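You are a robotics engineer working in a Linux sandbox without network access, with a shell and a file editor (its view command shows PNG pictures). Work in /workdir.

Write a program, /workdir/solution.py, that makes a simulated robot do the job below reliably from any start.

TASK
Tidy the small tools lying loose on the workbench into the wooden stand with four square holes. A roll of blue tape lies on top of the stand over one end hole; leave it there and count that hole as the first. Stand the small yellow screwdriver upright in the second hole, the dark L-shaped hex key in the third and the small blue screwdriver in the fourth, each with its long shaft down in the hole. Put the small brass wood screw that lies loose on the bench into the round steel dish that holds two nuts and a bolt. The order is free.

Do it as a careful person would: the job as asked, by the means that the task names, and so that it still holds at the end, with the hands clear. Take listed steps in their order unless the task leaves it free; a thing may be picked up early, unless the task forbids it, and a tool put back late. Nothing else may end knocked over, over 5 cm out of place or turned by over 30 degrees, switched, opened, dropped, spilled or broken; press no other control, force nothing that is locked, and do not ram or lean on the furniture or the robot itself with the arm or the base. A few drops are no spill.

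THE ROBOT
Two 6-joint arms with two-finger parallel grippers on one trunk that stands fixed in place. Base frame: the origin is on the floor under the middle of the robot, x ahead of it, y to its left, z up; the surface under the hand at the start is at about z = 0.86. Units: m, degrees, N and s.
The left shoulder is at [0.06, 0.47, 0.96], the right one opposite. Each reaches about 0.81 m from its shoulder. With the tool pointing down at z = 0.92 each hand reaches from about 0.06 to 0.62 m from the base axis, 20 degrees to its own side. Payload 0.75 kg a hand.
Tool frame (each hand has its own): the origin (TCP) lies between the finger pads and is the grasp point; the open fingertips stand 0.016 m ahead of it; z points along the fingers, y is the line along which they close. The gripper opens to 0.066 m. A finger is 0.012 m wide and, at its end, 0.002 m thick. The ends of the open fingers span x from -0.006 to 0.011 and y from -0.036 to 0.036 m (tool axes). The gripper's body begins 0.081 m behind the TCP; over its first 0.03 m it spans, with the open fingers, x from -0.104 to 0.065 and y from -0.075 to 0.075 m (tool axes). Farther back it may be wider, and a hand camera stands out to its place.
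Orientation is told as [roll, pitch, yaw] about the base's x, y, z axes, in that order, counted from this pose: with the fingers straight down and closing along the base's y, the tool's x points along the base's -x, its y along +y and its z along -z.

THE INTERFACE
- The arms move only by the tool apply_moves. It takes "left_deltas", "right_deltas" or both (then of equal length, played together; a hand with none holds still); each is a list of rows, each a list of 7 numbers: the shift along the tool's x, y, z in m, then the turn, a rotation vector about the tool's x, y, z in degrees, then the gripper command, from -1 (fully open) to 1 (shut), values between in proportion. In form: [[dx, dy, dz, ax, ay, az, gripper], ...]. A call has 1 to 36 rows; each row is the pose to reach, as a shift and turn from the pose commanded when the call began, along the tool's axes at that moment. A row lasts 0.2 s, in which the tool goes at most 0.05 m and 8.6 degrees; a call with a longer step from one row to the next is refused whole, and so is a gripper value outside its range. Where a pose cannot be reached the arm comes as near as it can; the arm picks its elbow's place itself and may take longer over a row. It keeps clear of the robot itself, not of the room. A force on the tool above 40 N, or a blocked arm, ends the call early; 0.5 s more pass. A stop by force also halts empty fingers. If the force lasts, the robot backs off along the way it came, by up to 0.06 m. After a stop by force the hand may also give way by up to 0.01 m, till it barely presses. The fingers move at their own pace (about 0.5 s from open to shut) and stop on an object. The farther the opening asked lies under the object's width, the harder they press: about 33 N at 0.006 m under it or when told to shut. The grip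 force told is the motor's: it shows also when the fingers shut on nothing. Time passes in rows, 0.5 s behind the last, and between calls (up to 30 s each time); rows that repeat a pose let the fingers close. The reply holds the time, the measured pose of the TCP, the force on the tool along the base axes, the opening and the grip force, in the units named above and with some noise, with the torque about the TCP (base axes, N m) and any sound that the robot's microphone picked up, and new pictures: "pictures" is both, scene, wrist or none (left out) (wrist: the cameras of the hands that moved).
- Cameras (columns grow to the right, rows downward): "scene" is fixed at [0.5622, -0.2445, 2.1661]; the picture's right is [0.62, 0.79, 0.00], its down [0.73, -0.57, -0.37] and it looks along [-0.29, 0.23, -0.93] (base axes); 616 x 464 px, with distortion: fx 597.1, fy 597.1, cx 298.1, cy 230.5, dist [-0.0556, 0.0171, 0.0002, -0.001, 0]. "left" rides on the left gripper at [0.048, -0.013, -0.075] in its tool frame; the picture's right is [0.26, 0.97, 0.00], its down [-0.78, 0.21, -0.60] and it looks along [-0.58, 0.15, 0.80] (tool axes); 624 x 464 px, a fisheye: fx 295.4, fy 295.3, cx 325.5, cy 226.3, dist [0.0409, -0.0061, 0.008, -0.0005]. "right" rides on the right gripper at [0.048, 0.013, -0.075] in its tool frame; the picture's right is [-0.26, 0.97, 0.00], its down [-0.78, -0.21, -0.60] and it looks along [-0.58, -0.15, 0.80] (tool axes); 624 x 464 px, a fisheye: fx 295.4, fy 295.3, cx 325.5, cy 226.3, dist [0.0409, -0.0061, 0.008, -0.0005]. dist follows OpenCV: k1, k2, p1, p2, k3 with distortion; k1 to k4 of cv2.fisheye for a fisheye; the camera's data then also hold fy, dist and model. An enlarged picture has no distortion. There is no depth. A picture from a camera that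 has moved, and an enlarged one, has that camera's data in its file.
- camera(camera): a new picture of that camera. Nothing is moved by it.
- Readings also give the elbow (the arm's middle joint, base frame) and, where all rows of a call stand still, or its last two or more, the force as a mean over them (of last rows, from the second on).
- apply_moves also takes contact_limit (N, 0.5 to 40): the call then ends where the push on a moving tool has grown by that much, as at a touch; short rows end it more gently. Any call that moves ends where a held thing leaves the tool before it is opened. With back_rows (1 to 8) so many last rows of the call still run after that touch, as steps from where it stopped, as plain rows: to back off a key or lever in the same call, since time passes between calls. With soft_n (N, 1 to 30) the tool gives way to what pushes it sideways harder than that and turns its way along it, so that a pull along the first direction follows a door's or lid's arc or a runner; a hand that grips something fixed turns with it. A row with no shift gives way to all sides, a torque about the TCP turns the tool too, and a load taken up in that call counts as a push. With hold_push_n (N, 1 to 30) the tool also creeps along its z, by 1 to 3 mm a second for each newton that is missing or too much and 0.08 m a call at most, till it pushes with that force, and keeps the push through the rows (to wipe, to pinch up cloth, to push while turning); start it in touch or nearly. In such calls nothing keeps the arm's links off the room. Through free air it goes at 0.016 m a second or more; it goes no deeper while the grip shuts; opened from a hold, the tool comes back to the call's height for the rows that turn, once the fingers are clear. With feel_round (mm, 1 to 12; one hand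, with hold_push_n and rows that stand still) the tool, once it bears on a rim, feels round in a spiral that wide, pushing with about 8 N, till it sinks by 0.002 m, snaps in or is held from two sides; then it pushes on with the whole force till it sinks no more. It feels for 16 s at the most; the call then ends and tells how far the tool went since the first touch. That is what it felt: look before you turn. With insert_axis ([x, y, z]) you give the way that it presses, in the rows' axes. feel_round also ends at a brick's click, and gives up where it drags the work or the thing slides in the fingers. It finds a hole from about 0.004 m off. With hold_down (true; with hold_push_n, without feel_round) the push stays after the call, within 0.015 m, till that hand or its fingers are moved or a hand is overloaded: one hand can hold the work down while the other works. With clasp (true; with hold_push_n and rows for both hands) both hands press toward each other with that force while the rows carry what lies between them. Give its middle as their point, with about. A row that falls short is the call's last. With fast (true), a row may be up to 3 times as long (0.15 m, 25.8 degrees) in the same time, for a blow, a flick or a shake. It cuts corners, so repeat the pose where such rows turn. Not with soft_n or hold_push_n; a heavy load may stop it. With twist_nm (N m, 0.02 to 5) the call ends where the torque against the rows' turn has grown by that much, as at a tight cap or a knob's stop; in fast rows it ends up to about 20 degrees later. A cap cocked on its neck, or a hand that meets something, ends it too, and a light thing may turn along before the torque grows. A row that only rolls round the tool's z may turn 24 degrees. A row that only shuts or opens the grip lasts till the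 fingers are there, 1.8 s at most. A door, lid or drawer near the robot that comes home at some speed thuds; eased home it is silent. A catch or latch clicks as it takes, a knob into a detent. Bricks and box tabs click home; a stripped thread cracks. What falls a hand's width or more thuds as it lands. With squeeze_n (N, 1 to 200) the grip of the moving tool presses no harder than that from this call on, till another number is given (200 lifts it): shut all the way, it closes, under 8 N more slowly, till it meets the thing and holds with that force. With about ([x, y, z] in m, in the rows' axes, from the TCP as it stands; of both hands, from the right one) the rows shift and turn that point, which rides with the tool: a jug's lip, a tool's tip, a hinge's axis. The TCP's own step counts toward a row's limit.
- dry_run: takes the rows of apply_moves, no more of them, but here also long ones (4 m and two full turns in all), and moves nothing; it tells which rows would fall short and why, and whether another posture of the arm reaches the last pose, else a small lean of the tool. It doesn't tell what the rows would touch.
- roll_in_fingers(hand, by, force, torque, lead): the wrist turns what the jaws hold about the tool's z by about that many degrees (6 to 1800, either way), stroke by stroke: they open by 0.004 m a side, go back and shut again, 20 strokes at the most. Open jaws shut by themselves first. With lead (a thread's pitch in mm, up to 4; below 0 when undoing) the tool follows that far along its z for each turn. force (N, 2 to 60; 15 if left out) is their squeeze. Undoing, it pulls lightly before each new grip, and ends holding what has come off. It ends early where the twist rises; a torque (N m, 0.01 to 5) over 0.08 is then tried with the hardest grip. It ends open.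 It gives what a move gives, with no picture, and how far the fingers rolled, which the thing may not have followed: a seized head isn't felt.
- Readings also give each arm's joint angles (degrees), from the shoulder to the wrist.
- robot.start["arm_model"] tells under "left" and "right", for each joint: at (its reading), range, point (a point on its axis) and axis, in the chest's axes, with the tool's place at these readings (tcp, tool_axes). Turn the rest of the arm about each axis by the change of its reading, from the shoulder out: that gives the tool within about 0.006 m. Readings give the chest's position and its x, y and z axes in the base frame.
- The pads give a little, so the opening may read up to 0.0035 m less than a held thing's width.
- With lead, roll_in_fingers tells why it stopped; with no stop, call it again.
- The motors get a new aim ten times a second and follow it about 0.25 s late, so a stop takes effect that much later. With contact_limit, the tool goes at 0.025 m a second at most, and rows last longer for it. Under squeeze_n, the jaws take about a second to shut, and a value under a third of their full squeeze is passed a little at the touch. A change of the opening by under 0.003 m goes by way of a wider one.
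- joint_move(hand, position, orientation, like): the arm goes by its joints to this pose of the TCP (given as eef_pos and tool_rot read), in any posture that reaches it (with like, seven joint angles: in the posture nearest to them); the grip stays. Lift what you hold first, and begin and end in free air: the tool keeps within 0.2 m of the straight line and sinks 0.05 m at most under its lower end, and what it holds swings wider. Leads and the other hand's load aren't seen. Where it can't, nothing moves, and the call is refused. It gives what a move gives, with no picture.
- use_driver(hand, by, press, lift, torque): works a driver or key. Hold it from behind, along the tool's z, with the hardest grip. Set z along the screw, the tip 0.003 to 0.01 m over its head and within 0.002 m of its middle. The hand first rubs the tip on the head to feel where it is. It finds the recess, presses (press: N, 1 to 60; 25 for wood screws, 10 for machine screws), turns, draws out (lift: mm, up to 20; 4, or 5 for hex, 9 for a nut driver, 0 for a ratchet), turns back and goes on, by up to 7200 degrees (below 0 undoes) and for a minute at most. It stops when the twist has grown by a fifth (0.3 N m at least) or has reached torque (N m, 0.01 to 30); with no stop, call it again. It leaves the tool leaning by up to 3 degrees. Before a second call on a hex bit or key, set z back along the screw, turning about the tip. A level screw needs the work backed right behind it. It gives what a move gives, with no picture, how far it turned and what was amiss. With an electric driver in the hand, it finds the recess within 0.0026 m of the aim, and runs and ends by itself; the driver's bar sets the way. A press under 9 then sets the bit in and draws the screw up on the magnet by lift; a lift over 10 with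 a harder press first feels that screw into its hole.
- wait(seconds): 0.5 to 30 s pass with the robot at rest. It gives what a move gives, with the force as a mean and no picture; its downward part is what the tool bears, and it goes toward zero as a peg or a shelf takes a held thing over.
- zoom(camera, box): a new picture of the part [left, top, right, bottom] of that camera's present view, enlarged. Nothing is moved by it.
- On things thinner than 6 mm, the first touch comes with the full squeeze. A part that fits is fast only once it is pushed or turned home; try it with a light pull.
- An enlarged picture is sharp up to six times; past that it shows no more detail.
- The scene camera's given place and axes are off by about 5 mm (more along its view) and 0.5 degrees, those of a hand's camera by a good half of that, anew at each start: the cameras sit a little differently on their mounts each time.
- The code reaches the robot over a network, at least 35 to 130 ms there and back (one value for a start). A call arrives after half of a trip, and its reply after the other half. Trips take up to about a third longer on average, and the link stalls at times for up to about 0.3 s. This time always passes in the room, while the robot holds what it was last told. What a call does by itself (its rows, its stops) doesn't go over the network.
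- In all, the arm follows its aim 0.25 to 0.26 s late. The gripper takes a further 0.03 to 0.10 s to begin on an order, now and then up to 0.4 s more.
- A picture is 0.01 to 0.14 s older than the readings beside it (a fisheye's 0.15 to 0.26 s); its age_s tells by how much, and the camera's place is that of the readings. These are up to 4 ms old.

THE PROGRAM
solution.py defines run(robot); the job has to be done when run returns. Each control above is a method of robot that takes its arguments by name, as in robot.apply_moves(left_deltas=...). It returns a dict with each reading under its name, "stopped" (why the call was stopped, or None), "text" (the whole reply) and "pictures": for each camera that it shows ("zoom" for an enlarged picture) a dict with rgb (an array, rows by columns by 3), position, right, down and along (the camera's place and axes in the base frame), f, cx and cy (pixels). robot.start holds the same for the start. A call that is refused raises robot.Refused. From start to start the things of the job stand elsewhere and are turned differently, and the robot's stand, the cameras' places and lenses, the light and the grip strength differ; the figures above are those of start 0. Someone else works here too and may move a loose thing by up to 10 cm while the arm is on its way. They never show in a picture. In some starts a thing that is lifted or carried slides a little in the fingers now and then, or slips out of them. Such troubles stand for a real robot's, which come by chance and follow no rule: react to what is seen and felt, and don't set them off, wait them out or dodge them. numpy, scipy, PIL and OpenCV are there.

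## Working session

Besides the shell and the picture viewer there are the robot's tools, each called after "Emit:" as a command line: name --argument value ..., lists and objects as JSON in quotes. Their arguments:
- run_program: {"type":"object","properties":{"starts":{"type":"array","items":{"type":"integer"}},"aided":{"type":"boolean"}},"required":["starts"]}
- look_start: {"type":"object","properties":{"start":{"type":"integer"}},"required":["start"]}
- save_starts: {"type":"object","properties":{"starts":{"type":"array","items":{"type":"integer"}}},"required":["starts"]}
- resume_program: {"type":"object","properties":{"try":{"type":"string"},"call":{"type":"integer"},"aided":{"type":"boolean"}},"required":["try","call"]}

Start 0 reads:
time_s: 0.0
left_eef_pos: [0.2664, 0.1151, 1.0878]
left_tool_rot: [0.6, 0.4, -0.1]
left_contact_force: [-0.1, 1.3, 0.0]
left_wrist_torque: [0.02, 0.01, 0.0]
left_opening: 0.066
left_finger_force: 0.0
left_joint angles: [59.8, 11.1, 0.0, 70.4, 0.1, 99.3, 59.7]
left_elbow: [0.1179, 0.3699, 1.2429]
right_eef_pos: [0.2818, -0.0691, 1.0868]
right_tool_rot: [-0.7, 0.4, 0.1]
right_contact_force: [0.0, 0.6, -0.2]
right_wrist_torque: [0.01, -0.01, -0.02]
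right_opening: 0.066
right_finger_force: 0.0
right_joint angles: [61.0, 22.5, 0.0, 53.6, 0.1, 104.7, 60.9]
right_elbow: [0.1421, -0.322, 1.214]
chest position: [-0.0, -0.0, 0.9599]
chest axes: [[1.0, 0.0, 0.0], [0.0, 1.0, 0.0], [0.0, 0.0, 1.0]]
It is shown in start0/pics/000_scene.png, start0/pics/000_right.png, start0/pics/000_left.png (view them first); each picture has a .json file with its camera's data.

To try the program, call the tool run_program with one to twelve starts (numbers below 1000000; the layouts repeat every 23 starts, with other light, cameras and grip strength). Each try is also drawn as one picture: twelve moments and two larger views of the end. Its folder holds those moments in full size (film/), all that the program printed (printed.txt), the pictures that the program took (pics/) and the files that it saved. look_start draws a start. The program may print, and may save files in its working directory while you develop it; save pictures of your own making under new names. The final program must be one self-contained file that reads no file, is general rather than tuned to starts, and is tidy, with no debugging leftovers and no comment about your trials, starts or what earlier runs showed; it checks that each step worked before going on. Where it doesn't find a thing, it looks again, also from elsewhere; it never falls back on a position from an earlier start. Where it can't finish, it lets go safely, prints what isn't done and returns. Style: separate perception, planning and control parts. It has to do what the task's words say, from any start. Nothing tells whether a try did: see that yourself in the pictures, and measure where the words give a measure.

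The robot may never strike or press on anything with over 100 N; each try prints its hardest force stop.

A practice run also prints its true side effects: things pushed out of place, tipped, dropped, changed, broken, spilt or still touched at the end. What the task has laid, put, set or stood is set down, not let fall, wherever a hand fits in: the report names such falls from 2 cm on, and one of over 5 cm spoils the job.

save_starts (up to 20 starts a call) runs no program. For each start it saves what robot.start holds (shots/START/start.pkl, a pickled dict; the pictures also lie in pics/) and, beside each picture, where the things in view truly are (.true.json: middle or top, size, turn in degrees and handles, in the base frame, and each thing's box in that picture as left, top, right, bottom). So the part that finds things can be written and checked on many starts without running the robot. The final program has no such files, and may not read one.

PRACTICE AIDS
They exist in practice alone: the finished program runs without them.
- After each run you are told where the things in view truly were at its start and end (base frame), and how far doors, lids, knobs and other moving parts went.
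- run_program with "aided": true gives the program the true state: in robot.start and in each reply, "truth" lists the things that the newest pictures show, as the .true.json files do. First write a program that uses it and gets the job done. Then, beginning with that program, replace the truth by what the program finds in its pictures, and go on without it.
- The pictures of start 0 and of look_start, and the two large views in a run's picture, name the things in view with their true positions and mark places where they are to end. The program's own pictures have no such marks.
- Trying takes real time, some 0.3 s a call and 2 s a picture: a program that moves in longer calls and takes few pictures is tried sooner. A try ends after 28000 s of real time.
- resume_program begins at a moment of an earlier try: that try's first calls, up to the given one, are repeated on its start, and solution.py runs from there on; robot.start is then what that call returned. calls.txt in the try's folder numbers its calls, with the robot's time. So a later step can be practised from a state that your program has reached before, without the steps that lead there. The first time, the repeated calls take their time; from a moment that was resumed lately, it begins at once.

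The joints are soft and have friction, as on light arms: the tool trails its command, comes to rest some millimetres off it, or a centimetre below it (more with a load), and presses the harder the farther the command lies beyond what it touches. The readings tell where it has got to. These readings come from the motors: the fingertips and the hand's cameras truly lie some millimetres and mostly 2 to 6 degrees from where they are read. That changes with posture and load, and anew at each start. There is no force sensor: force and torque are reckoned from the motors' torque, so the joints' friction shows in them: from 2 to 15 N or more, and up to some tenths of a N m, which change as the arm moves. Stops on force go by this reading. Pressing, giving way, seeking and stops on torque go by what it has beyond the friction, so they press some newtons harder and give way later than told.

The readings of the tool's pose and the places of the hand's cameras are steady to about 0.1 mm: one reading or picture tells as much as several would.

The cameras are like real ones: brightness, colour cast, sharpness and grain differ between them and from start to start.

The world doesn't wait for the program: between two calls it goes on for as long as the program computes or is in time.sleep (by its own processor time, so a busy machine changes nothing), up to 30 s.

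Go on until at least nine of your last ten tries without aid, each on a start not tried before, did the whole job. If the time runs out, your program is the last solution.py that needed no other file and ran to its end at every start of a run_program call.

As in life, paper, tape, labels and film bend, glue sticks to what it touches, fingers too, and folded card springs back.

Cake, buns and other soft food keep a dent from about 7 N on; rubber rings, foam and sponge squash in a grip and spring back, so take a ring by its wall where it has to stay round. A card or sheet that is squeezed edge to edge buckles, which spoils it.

```bash
cd /workdir; ls -laR . | head -50; cat start0/pics/*.json; nproc; free -g; python3 -c "import cv2, scipy, numpy; print(cv2.__version__, scipy.__version__, numpy.__version__)"; pip list 2>/dev/null
```

```text
.:
total 16
drwxr-xr-x  4 agent agent 4096 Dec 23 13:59 .
drwxr-xr-x 22 root  root  4096 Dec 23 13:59 ..
drwxr-xr-x  2 agent agent 4096 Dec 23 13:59 pics
drwxr-xr-x  3 agent agent 4096 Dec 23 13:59 start0

./pics:
total 8
drwxr-xr-x 2 agent agent 4096 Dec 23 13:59 .
drwxr-xr-x 4 agent agent 4096 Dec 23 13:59 ..

./start0:
total 12
drwxr-xr-x 3 agent agent 4096 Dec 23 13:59 .
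drwxr-xr-x 4 agent agent 4096 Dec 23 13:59 ..
drwxr-xr-x 2 agent agent 4096 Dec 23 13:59 pics

./start0/pics:
total 1300
drwxr-xr-x 2 agent agent   4096 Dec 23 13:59 .
drwxr-xr-x 3 agent agent   4096 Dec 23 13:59 ..
-rw-r--r-- 1 agent agent    270 Jan  1  1970 000_left.json
-rw-r--r-- 1 agent agent 459727 Jan  1  1970 000_left.png
-rw-r--r-- 1 agent agent    276 Jan  1  1970 000_right.json
-rw-r--r-- 1 agent agent 401736 Jan  1  1970 000_right.png
-rw-r--r-- 1 agent agent    276 Jan  1  1970 000_scene.json
-rw-r--r-- 1 agent agent 441169 Jan  1  1970 000_scene.png
{"position": [0.2181, 0.1027, 1.1626], "right": [-0.2542, 0.967, 0.0122], "down": [0.7805, 0.1976, 0.5931], "along": [0.5711, 0.1603, -0.805], "f": 295.4, "cx": 325.5, "cy": 226.3, "fy": 295.3, "dist": [0.0409, -0.0061, 0.008, -0.0005], "model": "fisheye", "age_s": 0.2}{"position": [0.2339, -0.0566, 1.1613], "right": [0.2535, 0.9673, -0.013], "down": [0.7805, -0.1966, 0.5933], "along": [0.5713, -0.1605, -0.8048], "f": 295.4, "cx": 325.5, "cy": 226.3, "fy": 295.3, "dist": [0.0409, -0.0061, 0.008, -0.0005], "model": "fisheye", "age_s": 0.225}{"position": [0.5622, -0.2445, 2.1661], "right": [0.6156, 0.7881, 0.0], "down": [0.7308, -0.5709, -0.3741], "along": [-0.2948, 0.2303, -0.9274], "f": 597.1, "cx": 298.1, "cy": 230.5, "fy": 597.1, "dist": [-0.0556, 0.0171, 0.0002, -0.001, 0], "model": "radial", "age_s": 0.069}2
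               total        used        free      shared  buff/cache   available
Mem:               3           0           3           0           0           3
Swap:              0           0           0
4.12.0 1.16.1 2.3.5
```

View /workdir/start0/pics/000_scene.png

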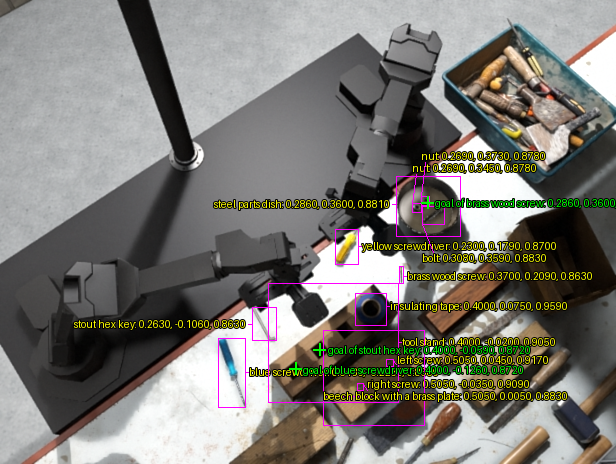

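View /workdir/start0/pics/000_right.png

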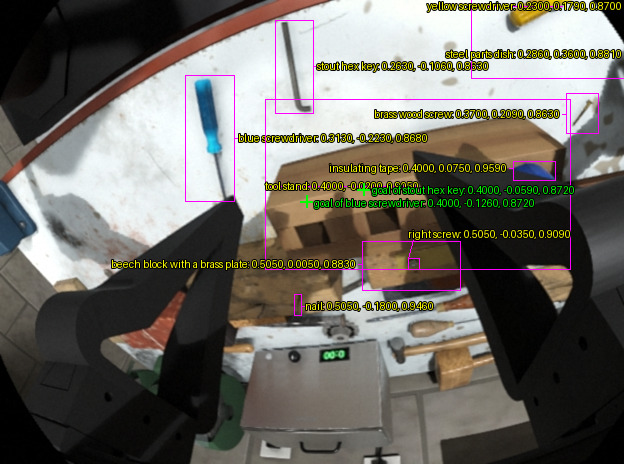

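View /workdir/start0/pics/000_left.png

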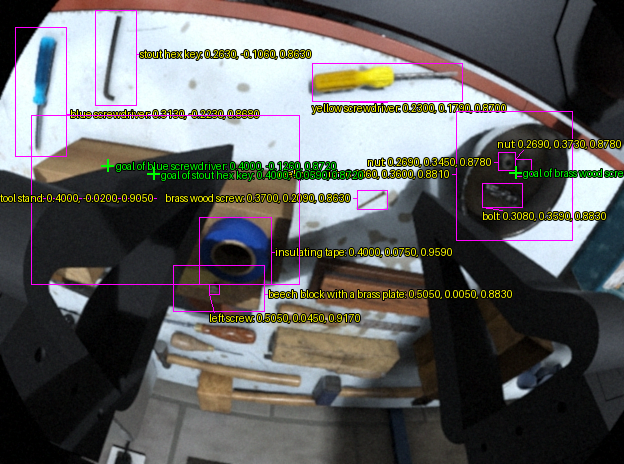

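Emit:
save_starts --starts '[0,1,2,3,4,5,6,7,8,9,10,11,12,13,14,15,16,17,18,19]'

```text
shots/0: start.pkl, pics/000_scene.true.json, pics/000_right.true.json, pics/000_left.true.json
shots/1: start.pkl, pics/000_scene.true.json, pics/000_right.true.json, pics/000_left.true.json
shots/2: start.pkl, pics/000_scene.true.json, pics/000_right.true.json, pics/000_left.true.json
shots/3: start.pkl, pics/000_scene.true.json, pics/000_right.true.json, pics/000_left.true.json
shots/4: start.pkl, pics/000_scene.true.json, pics/000_right.true.json, pics/000_left.true.json
shots/5: start.pkl, pics/000_scene.true.json, pics/000_right.true.json, pics/000_left.true.json
shots/6: start.pkl, pics/000_scene.true.json, pics/000_right.true.json, pics/000_left.true.json
shots/7: start.pkl, pics/000_scene.true.json, pics/000_right.true.json, pics/000_left.true.json
shots/8: start.pkl, pics/000_scene.true.json, pics/000_right.true.json, pics/000_left.true.json
shots/9: start.pkl, pics/000_scene.true.json, pics/000_right.true.json, pics/000_left.true.json
shots/10: start.pkl, pics/000_scene.true.json, pics/000_right.true.json, pics/000_left.true.json
shots/11: start.pkl, pics/000_scene.true.json, pics/000_right.true.json, pics/000_left.true.json
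shots/12: start.pkl, pics/000_scene.true.json, pics/000_right.true.json, pics/000_left.true.json
shots/13: start.pkl, pics/000_scene.true.json, pics/000_right.true.json, pics/000_left.true.json
shots/14: start.pkl, pics/000_scene.true.json, pics/000_right.true.json, pics/000_left.true.json
shots/15: start.pkl, pics/000_scene.true.json, pics/000_right.true.json, pics/000_left.true.json
shots/16: start.pkl, pics/000_scene.true.json, pics/000_right.true.json, pics/000_left.true.json
shots/17: start.pkl, pics/000_scene.true.json, pics/000_right.true.json, pics/000_left.true.json
shots/18: start.pkl, pics/000_scene.true.json, pics/000_right.true.json, pics/000_left.true.json
shots/19: start.pkl, pics/000_scene.true.json, pics/000_right.true.json, pics/000_left.true.json
```

Emit:
save_starts --starts '[20,21,22,23,24,25,26,27,28,29,30,31,32,33,34,35,36,37,38,39]'

```text
shots/20: start.pkl, pics/000_scene.true.json, pics/000_right.true.json, pics/000_left.true.json
shots/21: start.pkl, pics/000_scene.true.json, pics/000_right.true.json, pics/000_left.true.json
shots/22: start.pkl, pics/000_scene.true.json, pics/000_right.true.json, pics/000_left.true.json
shots/23: start.pkl, pics/000_scene.true.json, pics/000_right.true.json, pics/000_left.true.json
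shots/24: start.pkl, pics/000_scene.true.json, pics/000_right.true.json, pics/000_left.true.json
shots/25: start.pkl, pics/000_scene.true.json, pics/000_right.true.json, pics/000_left.true.json
shots/26: start.pkl, pics/000_scene.true.json, pics/000_right.true.json, pics/000_left.true.json
shots/27: start.pkl, pics/000_scene.true.json, pics/000_right.true.json, pics/000_left.true.json
shots/28: start.pkl, pics/000_scene.true.json, pics/000_right.true.json, pics/000_left.true.json
shots/29: start.pkl, pics/000_scene.true.json, pics/000_right.true.json, pics/000_left.true.json
shots/30: start.pkl, pics/000_scene.true.json, pics/000_right.true.json, pics/000_left.true.json
shots/31: start.pkl, pics/000_scene.true.json, pics/000_right.true.json, pics/000_left.true.json
shots/32: start.pkl, pics/000_scene.true.json, pics/000_right.true.json, pics/000_left.true.json
shots/33: start.pkl, pics/000_scene.true.json, pics/000_right.true.json, pics/000_left.true.json
shots/34: start.pkl, pics/000_scene.true.json, pics/000_right.true.json, pics/000_left.true.json
shots/35: start.pkl, pics/000_scene.true.json, pics/000_right.true.json, pics/000_left.true.json
shots/36: start.pkl, pics/000_scene.true.json, pics/000_right.true.json, pics/000_left.true.json
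shots/37: start.pkl, pics/000_scene.true.json, pics/000_right.true.json, pics/000_left.true.json
shots/38: start.pkl, pics/000_scene.true.json, pics/000_right.true.json, pics/000_left.true.json
shots/39: start.pkl, pics/000_scene.true.json, pics/000_right.true.json, pics/000_left.true.json
```

```bash
cd /workdir; ls -R shots/0; cat shots/0/pics/000_scene.true.json; echo; python3 -c "
import pickle
d=pickle.load(open('shots/0/start.pkl','rb'))
for k,v in d.items():
    if k=='pictures':
        for c,p in v.items(): print(c,{a:(b if a!='rgb' else b.shape) for a,b in p.items()})
    else: print(k,repr(v))
"
```

```text
shots/0:
pics
start.pkl

shots/0/pics:
000_left.json
000_left.png
000_left.true.json
000_right.json
000_right.png
000_right.true.json
000_scene.json
000_scene.png
000_scene.true.json
{"time_s": 0.0, "things": [{"name": "blue screwdriver", "centre": [0.313, -0.223, 0.868], "size": [0.155, 0.017, 0.017], "yaw": -17.0, "tilt": 0, "foot_top_z": [0.859, 0.878], "box": [218, 338, 245, 407]}, {"name": "fourth hole of the tool stand", "top": [0.4, -0.126, 0.872], "size": [0.028, 0.028], "yaw": -90.0}, {"name": "stout hex key", "centre": [0.263, -0.106, 0.863], "size": [0.093, 0.015, 0.006], "yaw": -9.0, "tilt": 0, "foot_top_z": [0.86, 0.866], "box": [252, 307, 276, 340]}, {"name": "third hole of the tool stand", "top": [0.4, -0.059, 0.872], "size": [0.028, 0.028], "yaw": -90.0}, {"name": "yellow screwdriver", "centre": [0.23, 0.179, 0.87], "size": [0.144, 0.019, 0.019], "yaw": 112.0, "tilt": 1, "foot_top_z": [0.859, 0.881], "box": [335, 229, 358, 264]}, {"name": "brass wood screw", "centre": [0.37, 0.209, 0.863], "size": [0.04, 0.007, 0.007], "yaw": -39.0, "tilt": 3, "foot_top_z": [0.858, 0.867], "box": [399, 266, 403, 283]}, {"name": "steel parts dish", "centre":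 [0.286, 0.36, 0.881], "size": [0.15, 0.146, 0.042], "yaw": -93.0, "tilt": 0, "foot_top_z": [0.86, 0.902], "box": [396, 176, 460, 236]}, {"name": "insulating tape", "centre": [0.4, 0.075, 0.959], "size": [0.062, 0.062, 0.019], "yaw": -90.0, "tilt": 0, "foot_top_z": [0.95, 0.969], "box": [355, 293, 386, 325]}, {"name": "tool stand", "centre": [0.4, -0.02, 0.905], "size": [0.28, 0.08, 0.09], "yaw": -90.0, "tilt": 0, "foot_top_z": [0.86, 0.95], "box": [268, 283, 398, 402]}, {"name": "nail", "centre": [0.505, -0.18, 0.946], "moves": "slides", "axis": [0.0, 0.0, -1.0], "now": 0.0, "shut_open": [0.0, 0.029]}, {"name": "right screw", "centre": [0.505, -0.035, 0.909], "moves": "turns", "axis": [0.0, 0.0, -1.0], "pivot": [0.505, -0.035, 0.907], "now": 0.0, "shut_open": [-1080.0, 0.0], "box": [357, 383, 363, 390]}, {"name": "left screw", "centre": [0.505, 0.045, 0.917], "moves": "turns", "axis": [0.0, 0.0, -1.0], "pivot": [0.505, 0.045, 0.915], "now": -1080.0, "shut_open": [-1080.0, 0.0], "box": [386, 359, 393, 366]}, {"name": "nut", "centre": [0.269, 0.345, 0.878], "size": [0.019, 0.016, 0.008], "yaw": -83.0, "tilt": 0, "foot_top_z": [0.874, 0.882], "box": [412, 203, 421, 212]}, {"name": "beech block with a brass plate", "centre": [0.505, 0.005, 0.883], "size": [0.2, 0.09, 0.047], "yaw": -90.0, "tilt": 0, "foot_top_z": [0.86, 0.907], "box": [323, 330, 424, 425]}, {"name": "bolt", "centre": [0.308, 0.359, 0.883], "size": [0.058, 0.02, 0.017], "yaw": -93.0, "tilt": 0, "foot_top_z": [0.874, 0.891], "box": [422, 206, 444, 224]}, {"name": "nut", "centre": [0.269, 0.373, 0.878], "size": [0.019, 0.016, 0.008], "yaw": -88.0, "tilt": 0, "foot_top_z": [0.874, 0.882], "box": [421, 196, 429, 205]}]}
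stopped None
text 'time_s: 0.0\nleft_eef_pos: [0.2664, 0.1151, 1.0878]\nleft_tool_rot: [0.6, 0.4, -0.1]\nleft_contact_force: [-0.1, 1.3, 0.0]\nleft_wrist_torque: [0.02, 0.01, 0.0]\nleft_opening: 0.066\nleft_finger_force: 0.0\nleft_joint angles: [59.8, 11.1, 0.0, 70.4, 0.1, 99.3, 59.7]\nleft_elbow: [0.1179, 0.3699, 1.2429]\nright_eef_pos: [0.2818, -0.0691, 1.0868]\nright_tool_rot: [-0.7, 0.4, 0.1]\nright_contact_force: [0.0, 0.6, -0.2]\nright_wrist_torque: [0.01, -0.01, -0.02]\nright_opening: 0.066\nright_finger_force: 0.0\nright_joint angles: [61.0, 22.5, 0.0, 53.6, 0.1, 104.7, 60.9]\nright_elbow: [0.1421, -0.322, 1.214]\nchest position: [-0.0, -0.0, 0.9599]\nchest axes: [[1.0, 0.0, 0.0], [0.0, 1.0, 0.0], [0.0, 0.0, 1.0]]'
time_s 0.0
left_eef_pos [0.2664, 0.1151, 1.0878]
left_tool_rot [0.6, 0.4, -0.1]
left_contact_force [-0.1, 1.3, 0.0]
left_wrist_torque [0.02, 0.01, 0.0]
left_opening 0.066
left_finger_force 0.0
left_joint angles [59.8, 11.1, 0.0, 70.4, 0.1, 99.3, 59.7]
left_elbow [0.1179, 0.3699, 1.2429]
right_eef_pos [0.2818, -0.0691, 1.0868]
right_tool_rot [-0.7, 0.4, 0.1]
right_contact_force [0.0, 0.6, -0.2]
right_wrist_torque [0.01, -0.01, -0.02]
right_opening 0.066
right_finger_force 0.0
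right_joint angles [61.0, 22.5, 0.0, 53.6, 0.1, 104.7, 60.9]
right_elbow [0.1421, -0.322, 1.214]
chest position [-0.0, -0.0, 0.9599]
chest axes [[1.0, 0.0, 0.0], [0.0, 1.0, 0.0], [0.0, 0.0, 1.0]]
scene {'position': array([ 0.5622, -0.2445,  2.1661]), 'right': array([0.6156, 0.7881, 0.    ]), 'down': array([ 0.7308, -0.5709, -0.3741]), 'along': array([-0.2948,  0.2303, -0.9274]), 'f': 597.1, 'cx': 298.1, 'cy': 230.5, 'fy': 597.1, 'dist': array([-0.0556,  0.0171,  0.0002, -0.001 ,  0.    ]), 'model': 'radial', 'age_s': 0.069, 'rgb': (464, 616, 3)}
right {'position': array([ 0.2339, -0.0566,  1.1613]), 'right': array([ 0.2535,  0.9673, -0.013 ]), 'down': array([ 0.7805, -0.1966,  0.5933]), 'along': array([ 0.5713, -0.1605, -0.8048]), 'f': 295.4, 'cx': 325.5, 'cy': 226.3, 'fy': 295.3, 'dist': array([ 0.0409, -0.0061,  0.008 , -0.0005]), 'model': 'fisheye', 'age_s': 0.225, 'rgb': (464, 624, 3)}
left {'position': array([0.2181, 0.1027, 1.1626]), 'right': array([-0.2542,  0.967 ,  0.0122]), 'down': array([0.7805, 0.1976, 0.5931]), 'along': array([ 0.5711,  0.1603, -0.805 ]), 'f': 295.4, 'cx': 325.5, 'cy': 226.3, 'fy': 295.3, 'dist': array([ 0.0409, -0.0061,  0.008 , -0.0005]), 'model': 'fisheye', 'age_s': 0.2, 'rgb': (464, 624, 3)}
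arm_model {'left': {'at': [59.79, 11.08, 0.0, 70.38, 0.13, 99.27, 59.65], 'range': [[-175.0, 175.0], [-104.0, 70.0], [0.0, 0.0], [2.0, 178.0], [-175.0, 175.0], [-105.0, 126.0], [-175.0, 175.0]], 'point': [[0.06, 0.47, -0.048], [0.06, 0.47, 0.0], [0.06, 0.47, 0.0], [0.1184, 0.3697, 0.283], [0.2179, 0.1988, 0.3127], [0.2677, 0.1133, 0.3275], [0.2668, 0.1143, 0.2228]], 'axis': [[0.0, 0.0, -1.0], [0.8642, 0.5032, 0.0], [0.0, 0.0, 0.0], [0.8642, 0.5032, 0.0], [-0.4976, 0.8546, -0.1485], [0.8644, 0.5029, -0.0022], [0.0083, -0.0099, 0.9999]], 'slides': [False, False, False, False, False, False, False], 'tcp': [0.2661, 0.1153, 0.1278], 'tool_axes': [[-1.0, 0.002, 0.0075], [0.002, 1.0, 0.0098], [-0.0075, 0.0099, -0.9999]]}, 'right': {'at': [61.04, 22.47, 0.0, 53.63, 0.08, 104.75, 60.89], 'range': [[-175.0, 175.0], [-104.0, 70.0], [0.0, 0.0], [2.0, 178.0], [-175.0, 175.0], [-105.0, 126.0], [-175.0, 175.0]], 'point': [[0.06, -0.47, -0.0481], [0.06, -0.47, 0.0], [0.06, -0.47, 0.0], [0.1421, -0.3215, 0.2545], [0.2361, -0.1517, 0.3025], [0.2831, -0.0667, 0.3266], [0.2823, -0.068, 0.2218]], 'axis': [[0.0, 0.0, 1.0], [-0.875, 0.4841, 0.0], [0.0, 0.0, 0.0], [-0.875, 0.4841, 0.0], [0.4699, 0.8494, 0.2403], [-0.8752, 0.4838, 0.0013], [-0.0083, -0.0123, -0.9999]], 'slides': [False, False, False, False, False, False, False], 'tcp': [0.2816, -0.0692, 0.1268], 'tool_axes': [[-1.0, -0.0021, 0.0075], [-0.0022, 0.9999, -0.0122], [-0.0075, -0.0123, -0.9999]]}}
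```

```bash
cd /workdir; cat > tr.py <<'E'
import json,pickle
def truth(s):
    out={}
    for c in ['scene','left','right']:
        for t in json.load(open(f'shots/{s}/pics/000_{c}.true.json'))['things']:
            out.setdefault(t['name'],t)
    return out
def start(s): return pickle.load(open(f'shots/{s}/start.pkl','rb'))
E
python3 -c "
from tr import *
names=set()
for s in range(40):
    T=truth(s); names|=set(T)
    o=f'{s:2d} '
    for n in ['blue screwdriver','stout hex key','yellow screwdriver','brass wood screw','steel parts dish','tool stand','insulating tape']:
        t=T.get(n)
        o+= '| %.3f %6.3f %4d '%(t['centre'][0],t['centre'][1],t['yaw']) if t else '| ------------------'
    print(o, T['tool stand']['foot_top_z'])
print(names)
for s in range(0,40,3):
    d=start(s); p=d['pictures']
    print(s,p['scene']['position'],p['scene']['along'],p['scene']['f'],p['scene']['rgb'].shape,p['left']['f'],p['left']['rgb'].shape,d['left_eef_pos'],d['right_eef_pos'],d['chest position'])
"
python3 -c "
from PIL import Image
for k in range(2):
    W=Image.new('RGB',(616*3,464*3))
    for i in range(9):
        W.paste(Image.open(f'shots/{k*9+i}/pics/000_scene.png'),(i%3*616,i//3*464))
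    W.save(f'/tmp/m{k}.png')
"
```

```text
 0 | 0.313 -0.223  -17 | 0.263 -0.106   -9 | 0.230  0.179  112 | 0.370  0.209  -39 | 0.286  0.360  -93 | 0.400 -0.020  -90 | 0.400  0.075  -90  [0.86, 0.95]
 1 | 0.309 -0.340   88 | 0.395  0.104   16 | 0.354  0.209  -50 | 0.501  0.276  144 | 0.396  0.443    9 | 0.500  0.030  -90 | 0.500  0.125  -90  [0.86, 0.95]
 2 | 0.349 -0.313 -126 | 0.259 -0.056  -46 | 0.246  0.069   49 | 0.319  0.163   -4 | 0.314  0.388  121 | 0.400 -0.020  -90 | 0.400  0.075  -90  [0.86, 0.95]
 3 | 0.369 -0.352 -110 | 0.336 -0.163  -88 | 0.263  0.331   89 | 0.364  0.134   24 | 0.395  0.404  -79 | 0.450  0.030  -90 | 0.450  0.125  -90  [0.86, 0.95]
 4 | 0.510 -0.280   79 | 0.407 -0.109  -77 | 0.330  0.219  111 | 0.417  0.156   86 | 0.416  0.473  -98 | 0.500 -0.020  -90 | 0.500  0.075  -90  [0.86, 0.95]
 5 | 0.352 -0.412  -33 | 0.258 -0.051   93 | 0.263  0.135  127 | 0.418  0.188 -144 | 0.330  0.433    5 | 0.400 -0.020  -90 | 0.400  0.075  -90  [0.86, 0.95]
 6 | 0.309 -0.316    0 | 0.320  0.028  -84 | 0.341  0.204 -124 | 0.462  0.242  -43 | 0.371  0.493 -148 | 0.450  0.030  -90 | 0.450  0.125  -90  [0.86, 0.95]
 7 | 0.394 -0.242  -16 | 0.384  0.041   42 | 0.388  0.297 -165 | 0.494  0.292 -139 | 0.411  0.443  108 | 0.500  0.080  -90 | 0.500  0.175  -90  [0.86, 0.95]
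 8 | 0.270 -0.240   91 | 0.286  0.024   -8 | 0.250  0.139   55 | 0.371  0.264  -42 | 0.317  0.403 -129 | 0.400  0.030  -90 | 0.400  0.125  -90  [0.86, 0.95]
 9 | 0.399 -0.310    8 | 0.354  0.027  116 | 0.307  0.224 -126 | 0.553  0.191 -177 | 0.332  0.441  -50 | 0.450  0.030  -90 | 0.450  0.125  -90  [0.86, 0.95]
10 | 0.469 -0.304   88 | 0.353  0.176   80 | 0.293  0.130   98 | 0.477  0.225 -107 | 0.335  0.473 -138 | 0.450  0.030  -90 | 0.450  0.125  -90  [0.86, 0.95]
11 | 0.290 -0.385 -136 | 0.283 -0.082  161 | 0.250  0.090  -58 | 0.361  0.176  -16 | 0.310  0.313   71 | 0.400 -0.020  -90 | 0.400  0.075  -90  [0.86, 0.95]
12 | 0.372 -0.177  146 | 0.373  0.154   70 | 0.288  0.199  -64 | 0.444  0.288 -105 | 0.356  0.448  123 | 0.450  0.030  -90 | 0.450  0.125  -90  [0.86, 0.95]
13 | 0.278 -0.233   84 | 0.316  0.081   13 | 0.298  0.155 -175 | 0.471  0.319   21 | 0.354  0.515  116 | 0.450  0.080  -90 | 0.450  0.175  -90  [0.86, 0.95]
14 | 0.378 -0.267   85 | 0.335 -0.147  -10 | 0.315  0.106  137 | 0.324  0.188  171 | 0.347  0.354   15 | 0.450 -0.020  -90 | 0.450  0.075  -90  [0.86, 0.95]
15 | 0.408 -0.279  100 | 0.294 -0.049   47 | 0.283  0.264  -25 | 0.312  0.146   55 | 0.295  0.456  -99 | 0.400 -0.020  -90 | 0.400  0.075  -90  [0.86, 0.95]
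16 | 0.387 -0.246  121 | 0.300 -0.112   41 | 0.244  0.024   34 | 0.303  0.161   34 | 0.338  0.311  100 | 0.400 -0.020  -90 | 0.400  0.075  -90  [0.86, 0.95]
17 | 0.431 -0.380  -61 | 0.383  0.108    3 | 0.437  0.266    6 | 0.498  0.357  171 | 0.364  0.419  150 | 0.500  0.030  -90 | 0.500  0.125  -90  [0.86, 0.95]
18 | 0.356 -0.322  121 | 0.323 -0.038 -113 | 0.310  0.083    4 | 0.404  0.280   15 | 0.313  0.401   91 | 0.450  0.030  -90 | 0.450  0.125  -90  [0.86, 0.95]Traceback (most recent call last):
  File "<string>", line 10, in <module>
    print(o, T['tool stand']['foot_top_z'])
             ~^^^^^^^^^^^^^^
KeyError: 'tool stand'
```

View /tmp/m0.png

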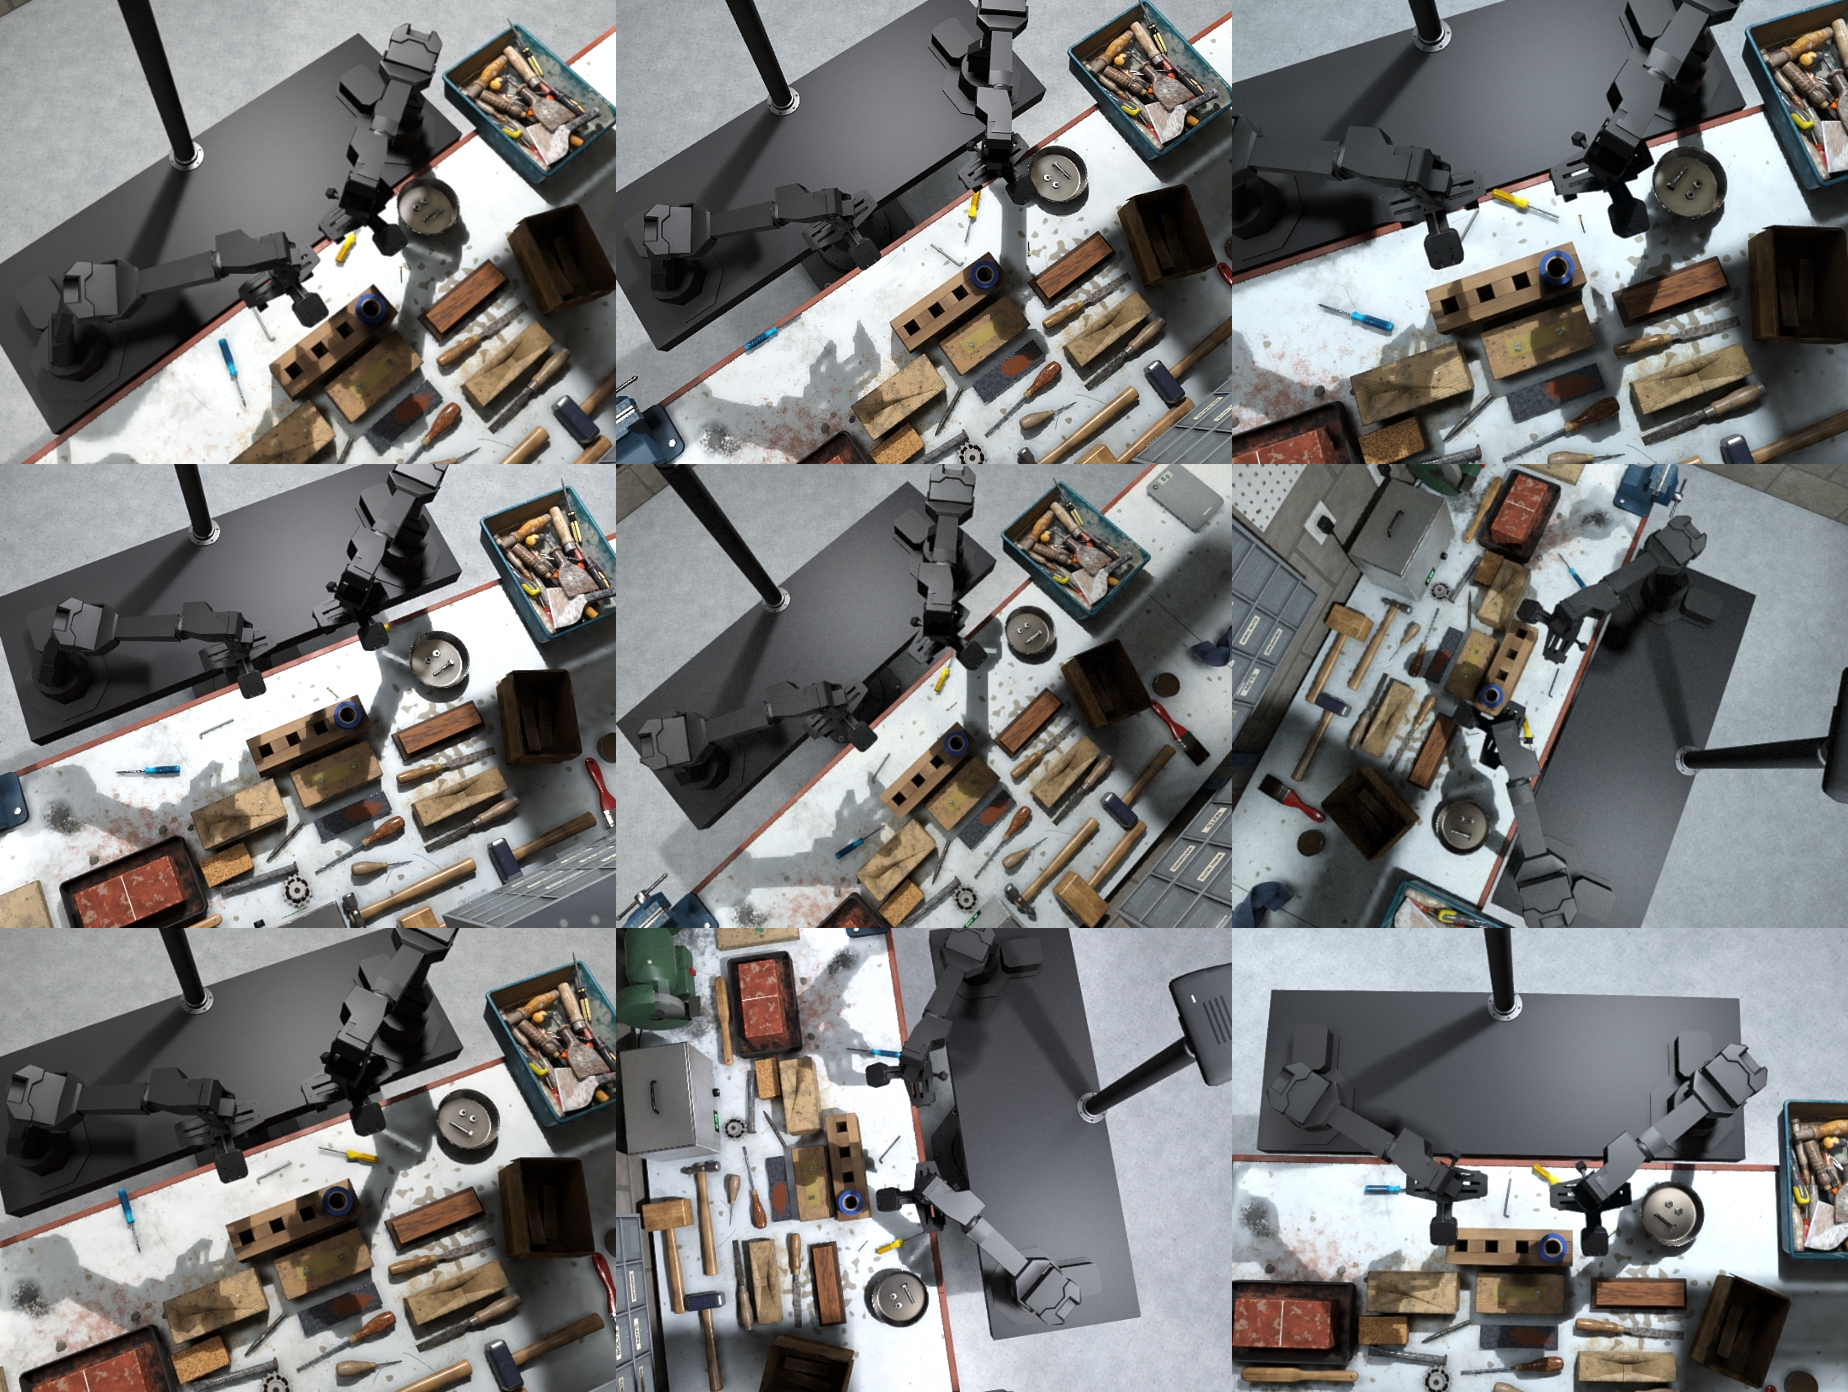

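```bash
cd /workdir; python3 -c "
from tr import *
names=set()
for s in range(19,40):
    T=truth(s); names|=set(T)
    o=f'{s:2d} '
    for n in ['blue screwdriver','stout hex key','yellow screwdriver','brass wood screw','steel parts dish','tool stand','insulating tape']:
        t=T.get(n)
        o+= '| %.3f %6.3f %4d '%(t['centre'][0],t['centre'][1],t['yaw']) if t else '| ------------------'
    print(o)
print(names)
print(truth(19).keys())
for s in range(0,40,3):
    d=start(s); p=d['pictures']
    print(s,p['scene']['position'],p['scene']['along'],p['scene']['f'],p['scene']['rgb'].shape,p['left']['f'],p['left']['rgb'].shape,d['left_eef_pos'],d['right_eef_pos'],d['chest position'])
for s in [1,3,6]:
  for k,v in truth(s).items():
    if 'hole' in k: print(v)
"
python3 -c "
from PIL import Image
W=Image.new('RGB',(616*3,464*2))
for i,s in enumerate([19,20,21,22,23,24]):
    W.paste(Image.open(f'shots/{s}/pics/000_scene.png'),(i%3*616,i//3*464))
W.save(f'/tmp/m0.png')
"
```

```text
19 | 0.334 -0.146   32 | 0.321  0.187  100 | 0.283  0.351   -4 | 0.398  0.270   66 | 0.284  0.513 -179 | ------------------| 0.400  0.175  -90 
20 | 0.342 -0.241   47 | 0.269 -0.085    4 | 0.233  0.164   74 | 0.335  0.300 -103 | 0.291  0.435   71 | 0.400  0.030  -90 | 0.400  0.125  -90 
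21 | 0.306 -0.215   31 | 0.272 -0.071  -76 | 0.303  0.078  146 | 0.469  0.222   63 | 0.355  0.424  -49 | 0.450 -0.020  -90 | 0.450  0.075  -90 
22 | 0.415 -0.310 -118 | 0.334 -0.079 -102 | 0.446  0.264  126 | 0.370  0.261 -100 | 0.356  0.452   33 | 0.450  0.030  -90 | 0.450  0.125  -90 
23 | 0.313 -0.223  -17 | 0.263 -0.106   -9 | 0.230  0.179  112 | 0.370  0.209  -39 | 0.286  0.360  -93 | 0.400 -0.020  -90 | 0.400  0.075  -90 
24 | 0.309 -0.340   88 | 0.395  0.104   16 | 0.354  0.209  -50 | 0.501  0.276  144 | 0.396  0.443    9 | 0.500  0.030  -90 | 0.500  0.125  -90 
25 | 0.349 -0.313 -126 | 0.259 -0.056  -46 | 0.246  0.069   49 | 0.319  0.163   -4 | 0.314  0.388  121 | 0.400 -0.020  -90 | 0.400  0.075  -90 
26 | 0.369 -0.352 -110 | 0.336 -0.163  -88 | 0.263  0.331   89 | 0.364  0.134   24 | 0.395  0.404  -79 | 0.450  0.030  -90 | 0.450  0.125  -90 
27 | 0.510 -0.280   79 | 0.407 -0.109  -77 | 0.330  0.219  111 | 0.417  0.156   86 | 0.416  0.473  -98 | 0.500 -0.020  -90 | 0.500  0.075  -90 
28 | 0.352 -0.412  -33 | 0.258 -0.051   93 | 0.263  0.135  127 | 0.418  0.188 -144 | 0.330  0.433    5 | 0.400 -0.020  -90 | 0.400  0.075  -90 
29 | 0.309 -0.316    0 | 0.320  0.028  -84 | 0.341  0.204 -124 | 0.462  0.242  -43 | 0.371  0.493 -148 | 0.450  0.030  -90 | 0.450  0.125  -90 
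30 | 0.394 -0.242  -16 | 0.384  0.041   42 | 0.388  0.297 -165 | 0.494  0.292 -139 | 0.411  0.443  108 | 0.500  0.080  -90 | 0.500  0.175  -90 
31 | 0.270 -0.240   91 | 0.286  0.024   -8 | 0.250  0.139   55 | 0.371  0.263  -42 | 0.317  0.403 -129 | 0.400  0.030  -90 | 0.400  0.125  -90 
32 | 0.399 -0.310    8 | 0.354  0.027  116 | 0.307  0.224 -126 | 0.553  0.191 -177 | 0.332  0.441  -50 | 0.450  0.030  -90 | 0.450  0.125  -90 
33 | 0.469 -0.304   88 | 0.353  0.176   80 | 0.293  0.130   98 | 0.477  0.225 -107 | 0.335  0.473 -138 | 0.450  0.030  -90 | 0.450  0.125  -90 
34 | 0.290 -0.385 -136 | 0.283 -0.082  161 | 0.250  0.090  -58 | 0.361  0.176  -16 | 0.310  0.313   71 | 0.400 -0.020  -90 | 0.400  0.075  -90 
35 | 0.372 -0.177  146 | 0.373  0.154   70 | 0.288  0.199  -64 | 0.444  0.288 -105 | 0.356  0.448  123 | 0.450  0.030  -90 | 0.450  0.125  -90 
36 | 0.278 -0.233   84 | 0.316  0.081   13 | 0.298  0.155 -175 | 0.471  0.319   21 | 0.354  0.515  116 | 0.450  0.080  -90 | 0.450  0.175  -90 
37 | 0.378 -0.267   85 | 0.335 -0.147  -10 | 0.315  0.106  137 | 0.324  0.188  171 | 0.347  0.354   15 | 0.450 -0.020  -90 | 0.450  0.075  -90 
38 | 0.408 -0.279  100 | 0.294 -0.049   47 | 0.283  0.264  -25 | 0.312  0.146   55 | 0.295  0.456  -99 | 0.400 -0.020  -90 | 0.400  0.075  -90 
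39 | 0.387 -0.246  121 | 0.300 -0.112   41 | 0.244  0.024   34 | 0.303  0.161   34 | 0.338  0.311  100 | 0.400 -0.020  -90 | 0.400  0.075  -90 
{'vice jaw', 'bent pin', 'oilstone', 'stout hex key', 'fourth hole of the tool stand', 'mortar lump', 'pine block', 'blue screwdriver', 'beech block with a brass plate', 'bolt', 'steel parts dish', 'tool stand', 'nut', 'brass wood screw', 'yellow screwdriver', 'insulating tape', 'left screw', 'paring chisel', 'second hole of the tool stand', 'right screw', 'third hole of the tool stand', 'nail'}
dict_keys(['blue screwdriver', 'fourth hole of the tool stand', 'stout hex key', 'third hole of the tool stand', 'yellow screwdriver', 'second hole of the tool stand', 'brass wood screw', 'steel parts dish', 'bolt', 'insulating tape', 'nut', 'vice jaw', 'mortar lump', 'oilstone'])
0 [ 0.5622 -0.2445  2.1661] [-0.2948  0.2303 -0.9274] 597.1 (464, 616, 3) 295.4 (464, 624, 3) [0.2664, 0.1151, 1.0878] [0.2818, -0.0691, 1.0868] [-0.0, -0.0, 0.9599]
3 [ 0.7213 -0.1132  2.2669] [-0.2604  0.1108 -0.9591] 597.1 (464, 616, 3) 295.4 (464, 624, 3) [0.3067, 0.1788, 1.1226] [0.2843, -0.0575, 1.0876] [-0.0, -0.0002, 0.9601]
6 [ 0.5943 -0.015   1.959 ] [-0.2631  0.1011 -0.9595] 481.3 (464, 616, 3) 295.4 (464, 624, 3) [0.3009, 0.1874, 1.1169] [0.2864, -0.0459, 1.0868] [-0.0, 0.0003, 0.96]
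9 [ 0.5427 -0.1317  2.3004] [-0.1733  0.1725 -0.9696] 546.2 (464, 616, 3) 295.4 (464, 624, 3) [0.2921, 0.2016, 1.1264] [0.283, -0.0626, 1.0877] [-0.0, 0.0, 0.9599]
12 [ 0.4972 -0.0371  1.889 ] [-0.1804  0.2146 -0.9599] 430.8 (464, 616, 3) 295.4 (464, 624, 3) [0.307, 0.2844, 1.0887] [0.2876, -0.0381, 1.0862] [0.0, -0.0, 0.96]
15 [0.655  0.046  2.2926] [-0.265   0.0242 -0.9639] 597.1 (464, 616, 3) 295.4 (464, 624, 3) [0.3115, 0.169, 1.0878] [0.2702, -0.1055, 1.0872] [-0.0001, 0.0002, 0.96]
18 [0.4316 0.1289 1.9624] [-0.1244 -0.0882 -0.9883] 569.8 (464, 616, 3) 295.4 (464, 624, 3) [0.2629, 0.1236, 1.0878] [0.2845, -0.0568, 1.0871] [-0.0, -0.0002, 0.9599]
21 [ 0.5773 -0.0174  1.8687] [-0.2904  0.0874 -0.9529] 465.3 (464, 616, 3) 295.4 (464, 624, 3) [0.2624, 0.1242, 1.0885] [0.2763, -0.0888, 1.1128] [0.0001, 0.0001, 0.96]
24 [ 0.5013 -0.2709  1.9287] [-0.177   0.3109 -0.9338] 418.1 (464, 616, 3) 295.4 (464, 624, 3) [0.3009, 0.1857, 1.0882] [0.2836, -0.0626, 1.0869] [-0.0, -0.0, 0.9601]
27 [ 0.7205 -0.2604  2.2601] [-0.2752  0.2378 -0.9315] 537.8 (464, 616, 3) 295.4 (464, 624, 3) [0.268, 0.1117, 1.0875] [0.2809, -0.0705, 1.0878] [0.0001, 0.0001, 0.9599]
30 [ 0.5739 -0.1277  1.8915] [-0.2074  0.2389 -0.9486] 464.7 (464, 616, 3) 295.4 (464, 624, 3) [0.3289, 0.2592, 1.1175] [0.2888, -0.0312, 1.0862] [-0.0, 0.0001, 0.96]
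33 [0.4154 0.0962 2.0299] [-0.1101 -0.0248 -0.9936] 482.7 (464, 616, 3) 295.4 (464, 624, 3) [0.3675, 0.2919, 1.0887] [0.278, -0.0823, 1.087] [0.0, 0.0, 0.96]
36 [0.4589 0.182  1.9995] [-0.23   -0.0385 -0.9724] 514.5 (464, 616, 3) 295.4 (464, 624, 3) [0.3217, 0.2679, 1.0891] [0.2855, -0.0528, 1.0877] [0.0002, -0.0001, 0.9602]
39 [0.6017 0.0162 1.857 ] [-0.3504  0.0217 -0.9364] 572.8 (464, 616, 3) 295.4 (464, 624, 3) [0.2789, 0.0816, 1.0873] [0.2639, -0.1196, 1.0886] [-0.0002, 0.0001, 0.9599]
{'name': 'fourth hole of the tool stand', 'top': [0.5, -0.076, 0.872], 'size': [0.028, 0.028], 'yaw': -90.0}
{'name': 'third hole of the tool stand', 'top': [0.5, -0.009, 0.872], 'size': [0.028, 0.028], 'yaw': -90.0}
{'name': 'second hole of the tool stand', 'top': [0.5, 0.058, 0.872], 'size': [0.028, 0.028], 'yaw': -90.0}
{'name': 'fourth hole of the tool stand', 'top': [0.45, -0.076, 0.872], 'size': [0.028, 0.028], 'yaw': -90.0}
{'name': 'third hole of the tool stand', 'top': [0.45, -0.009, 0.872], 'size': [0.028, 0.028], 'yaw': -90.0}
{'name': 'second hole of the tool stand', 'top': [0.45, 0.058, 0.872], 'size': [0.028, 0.028], 'yaw': -90.0}
```

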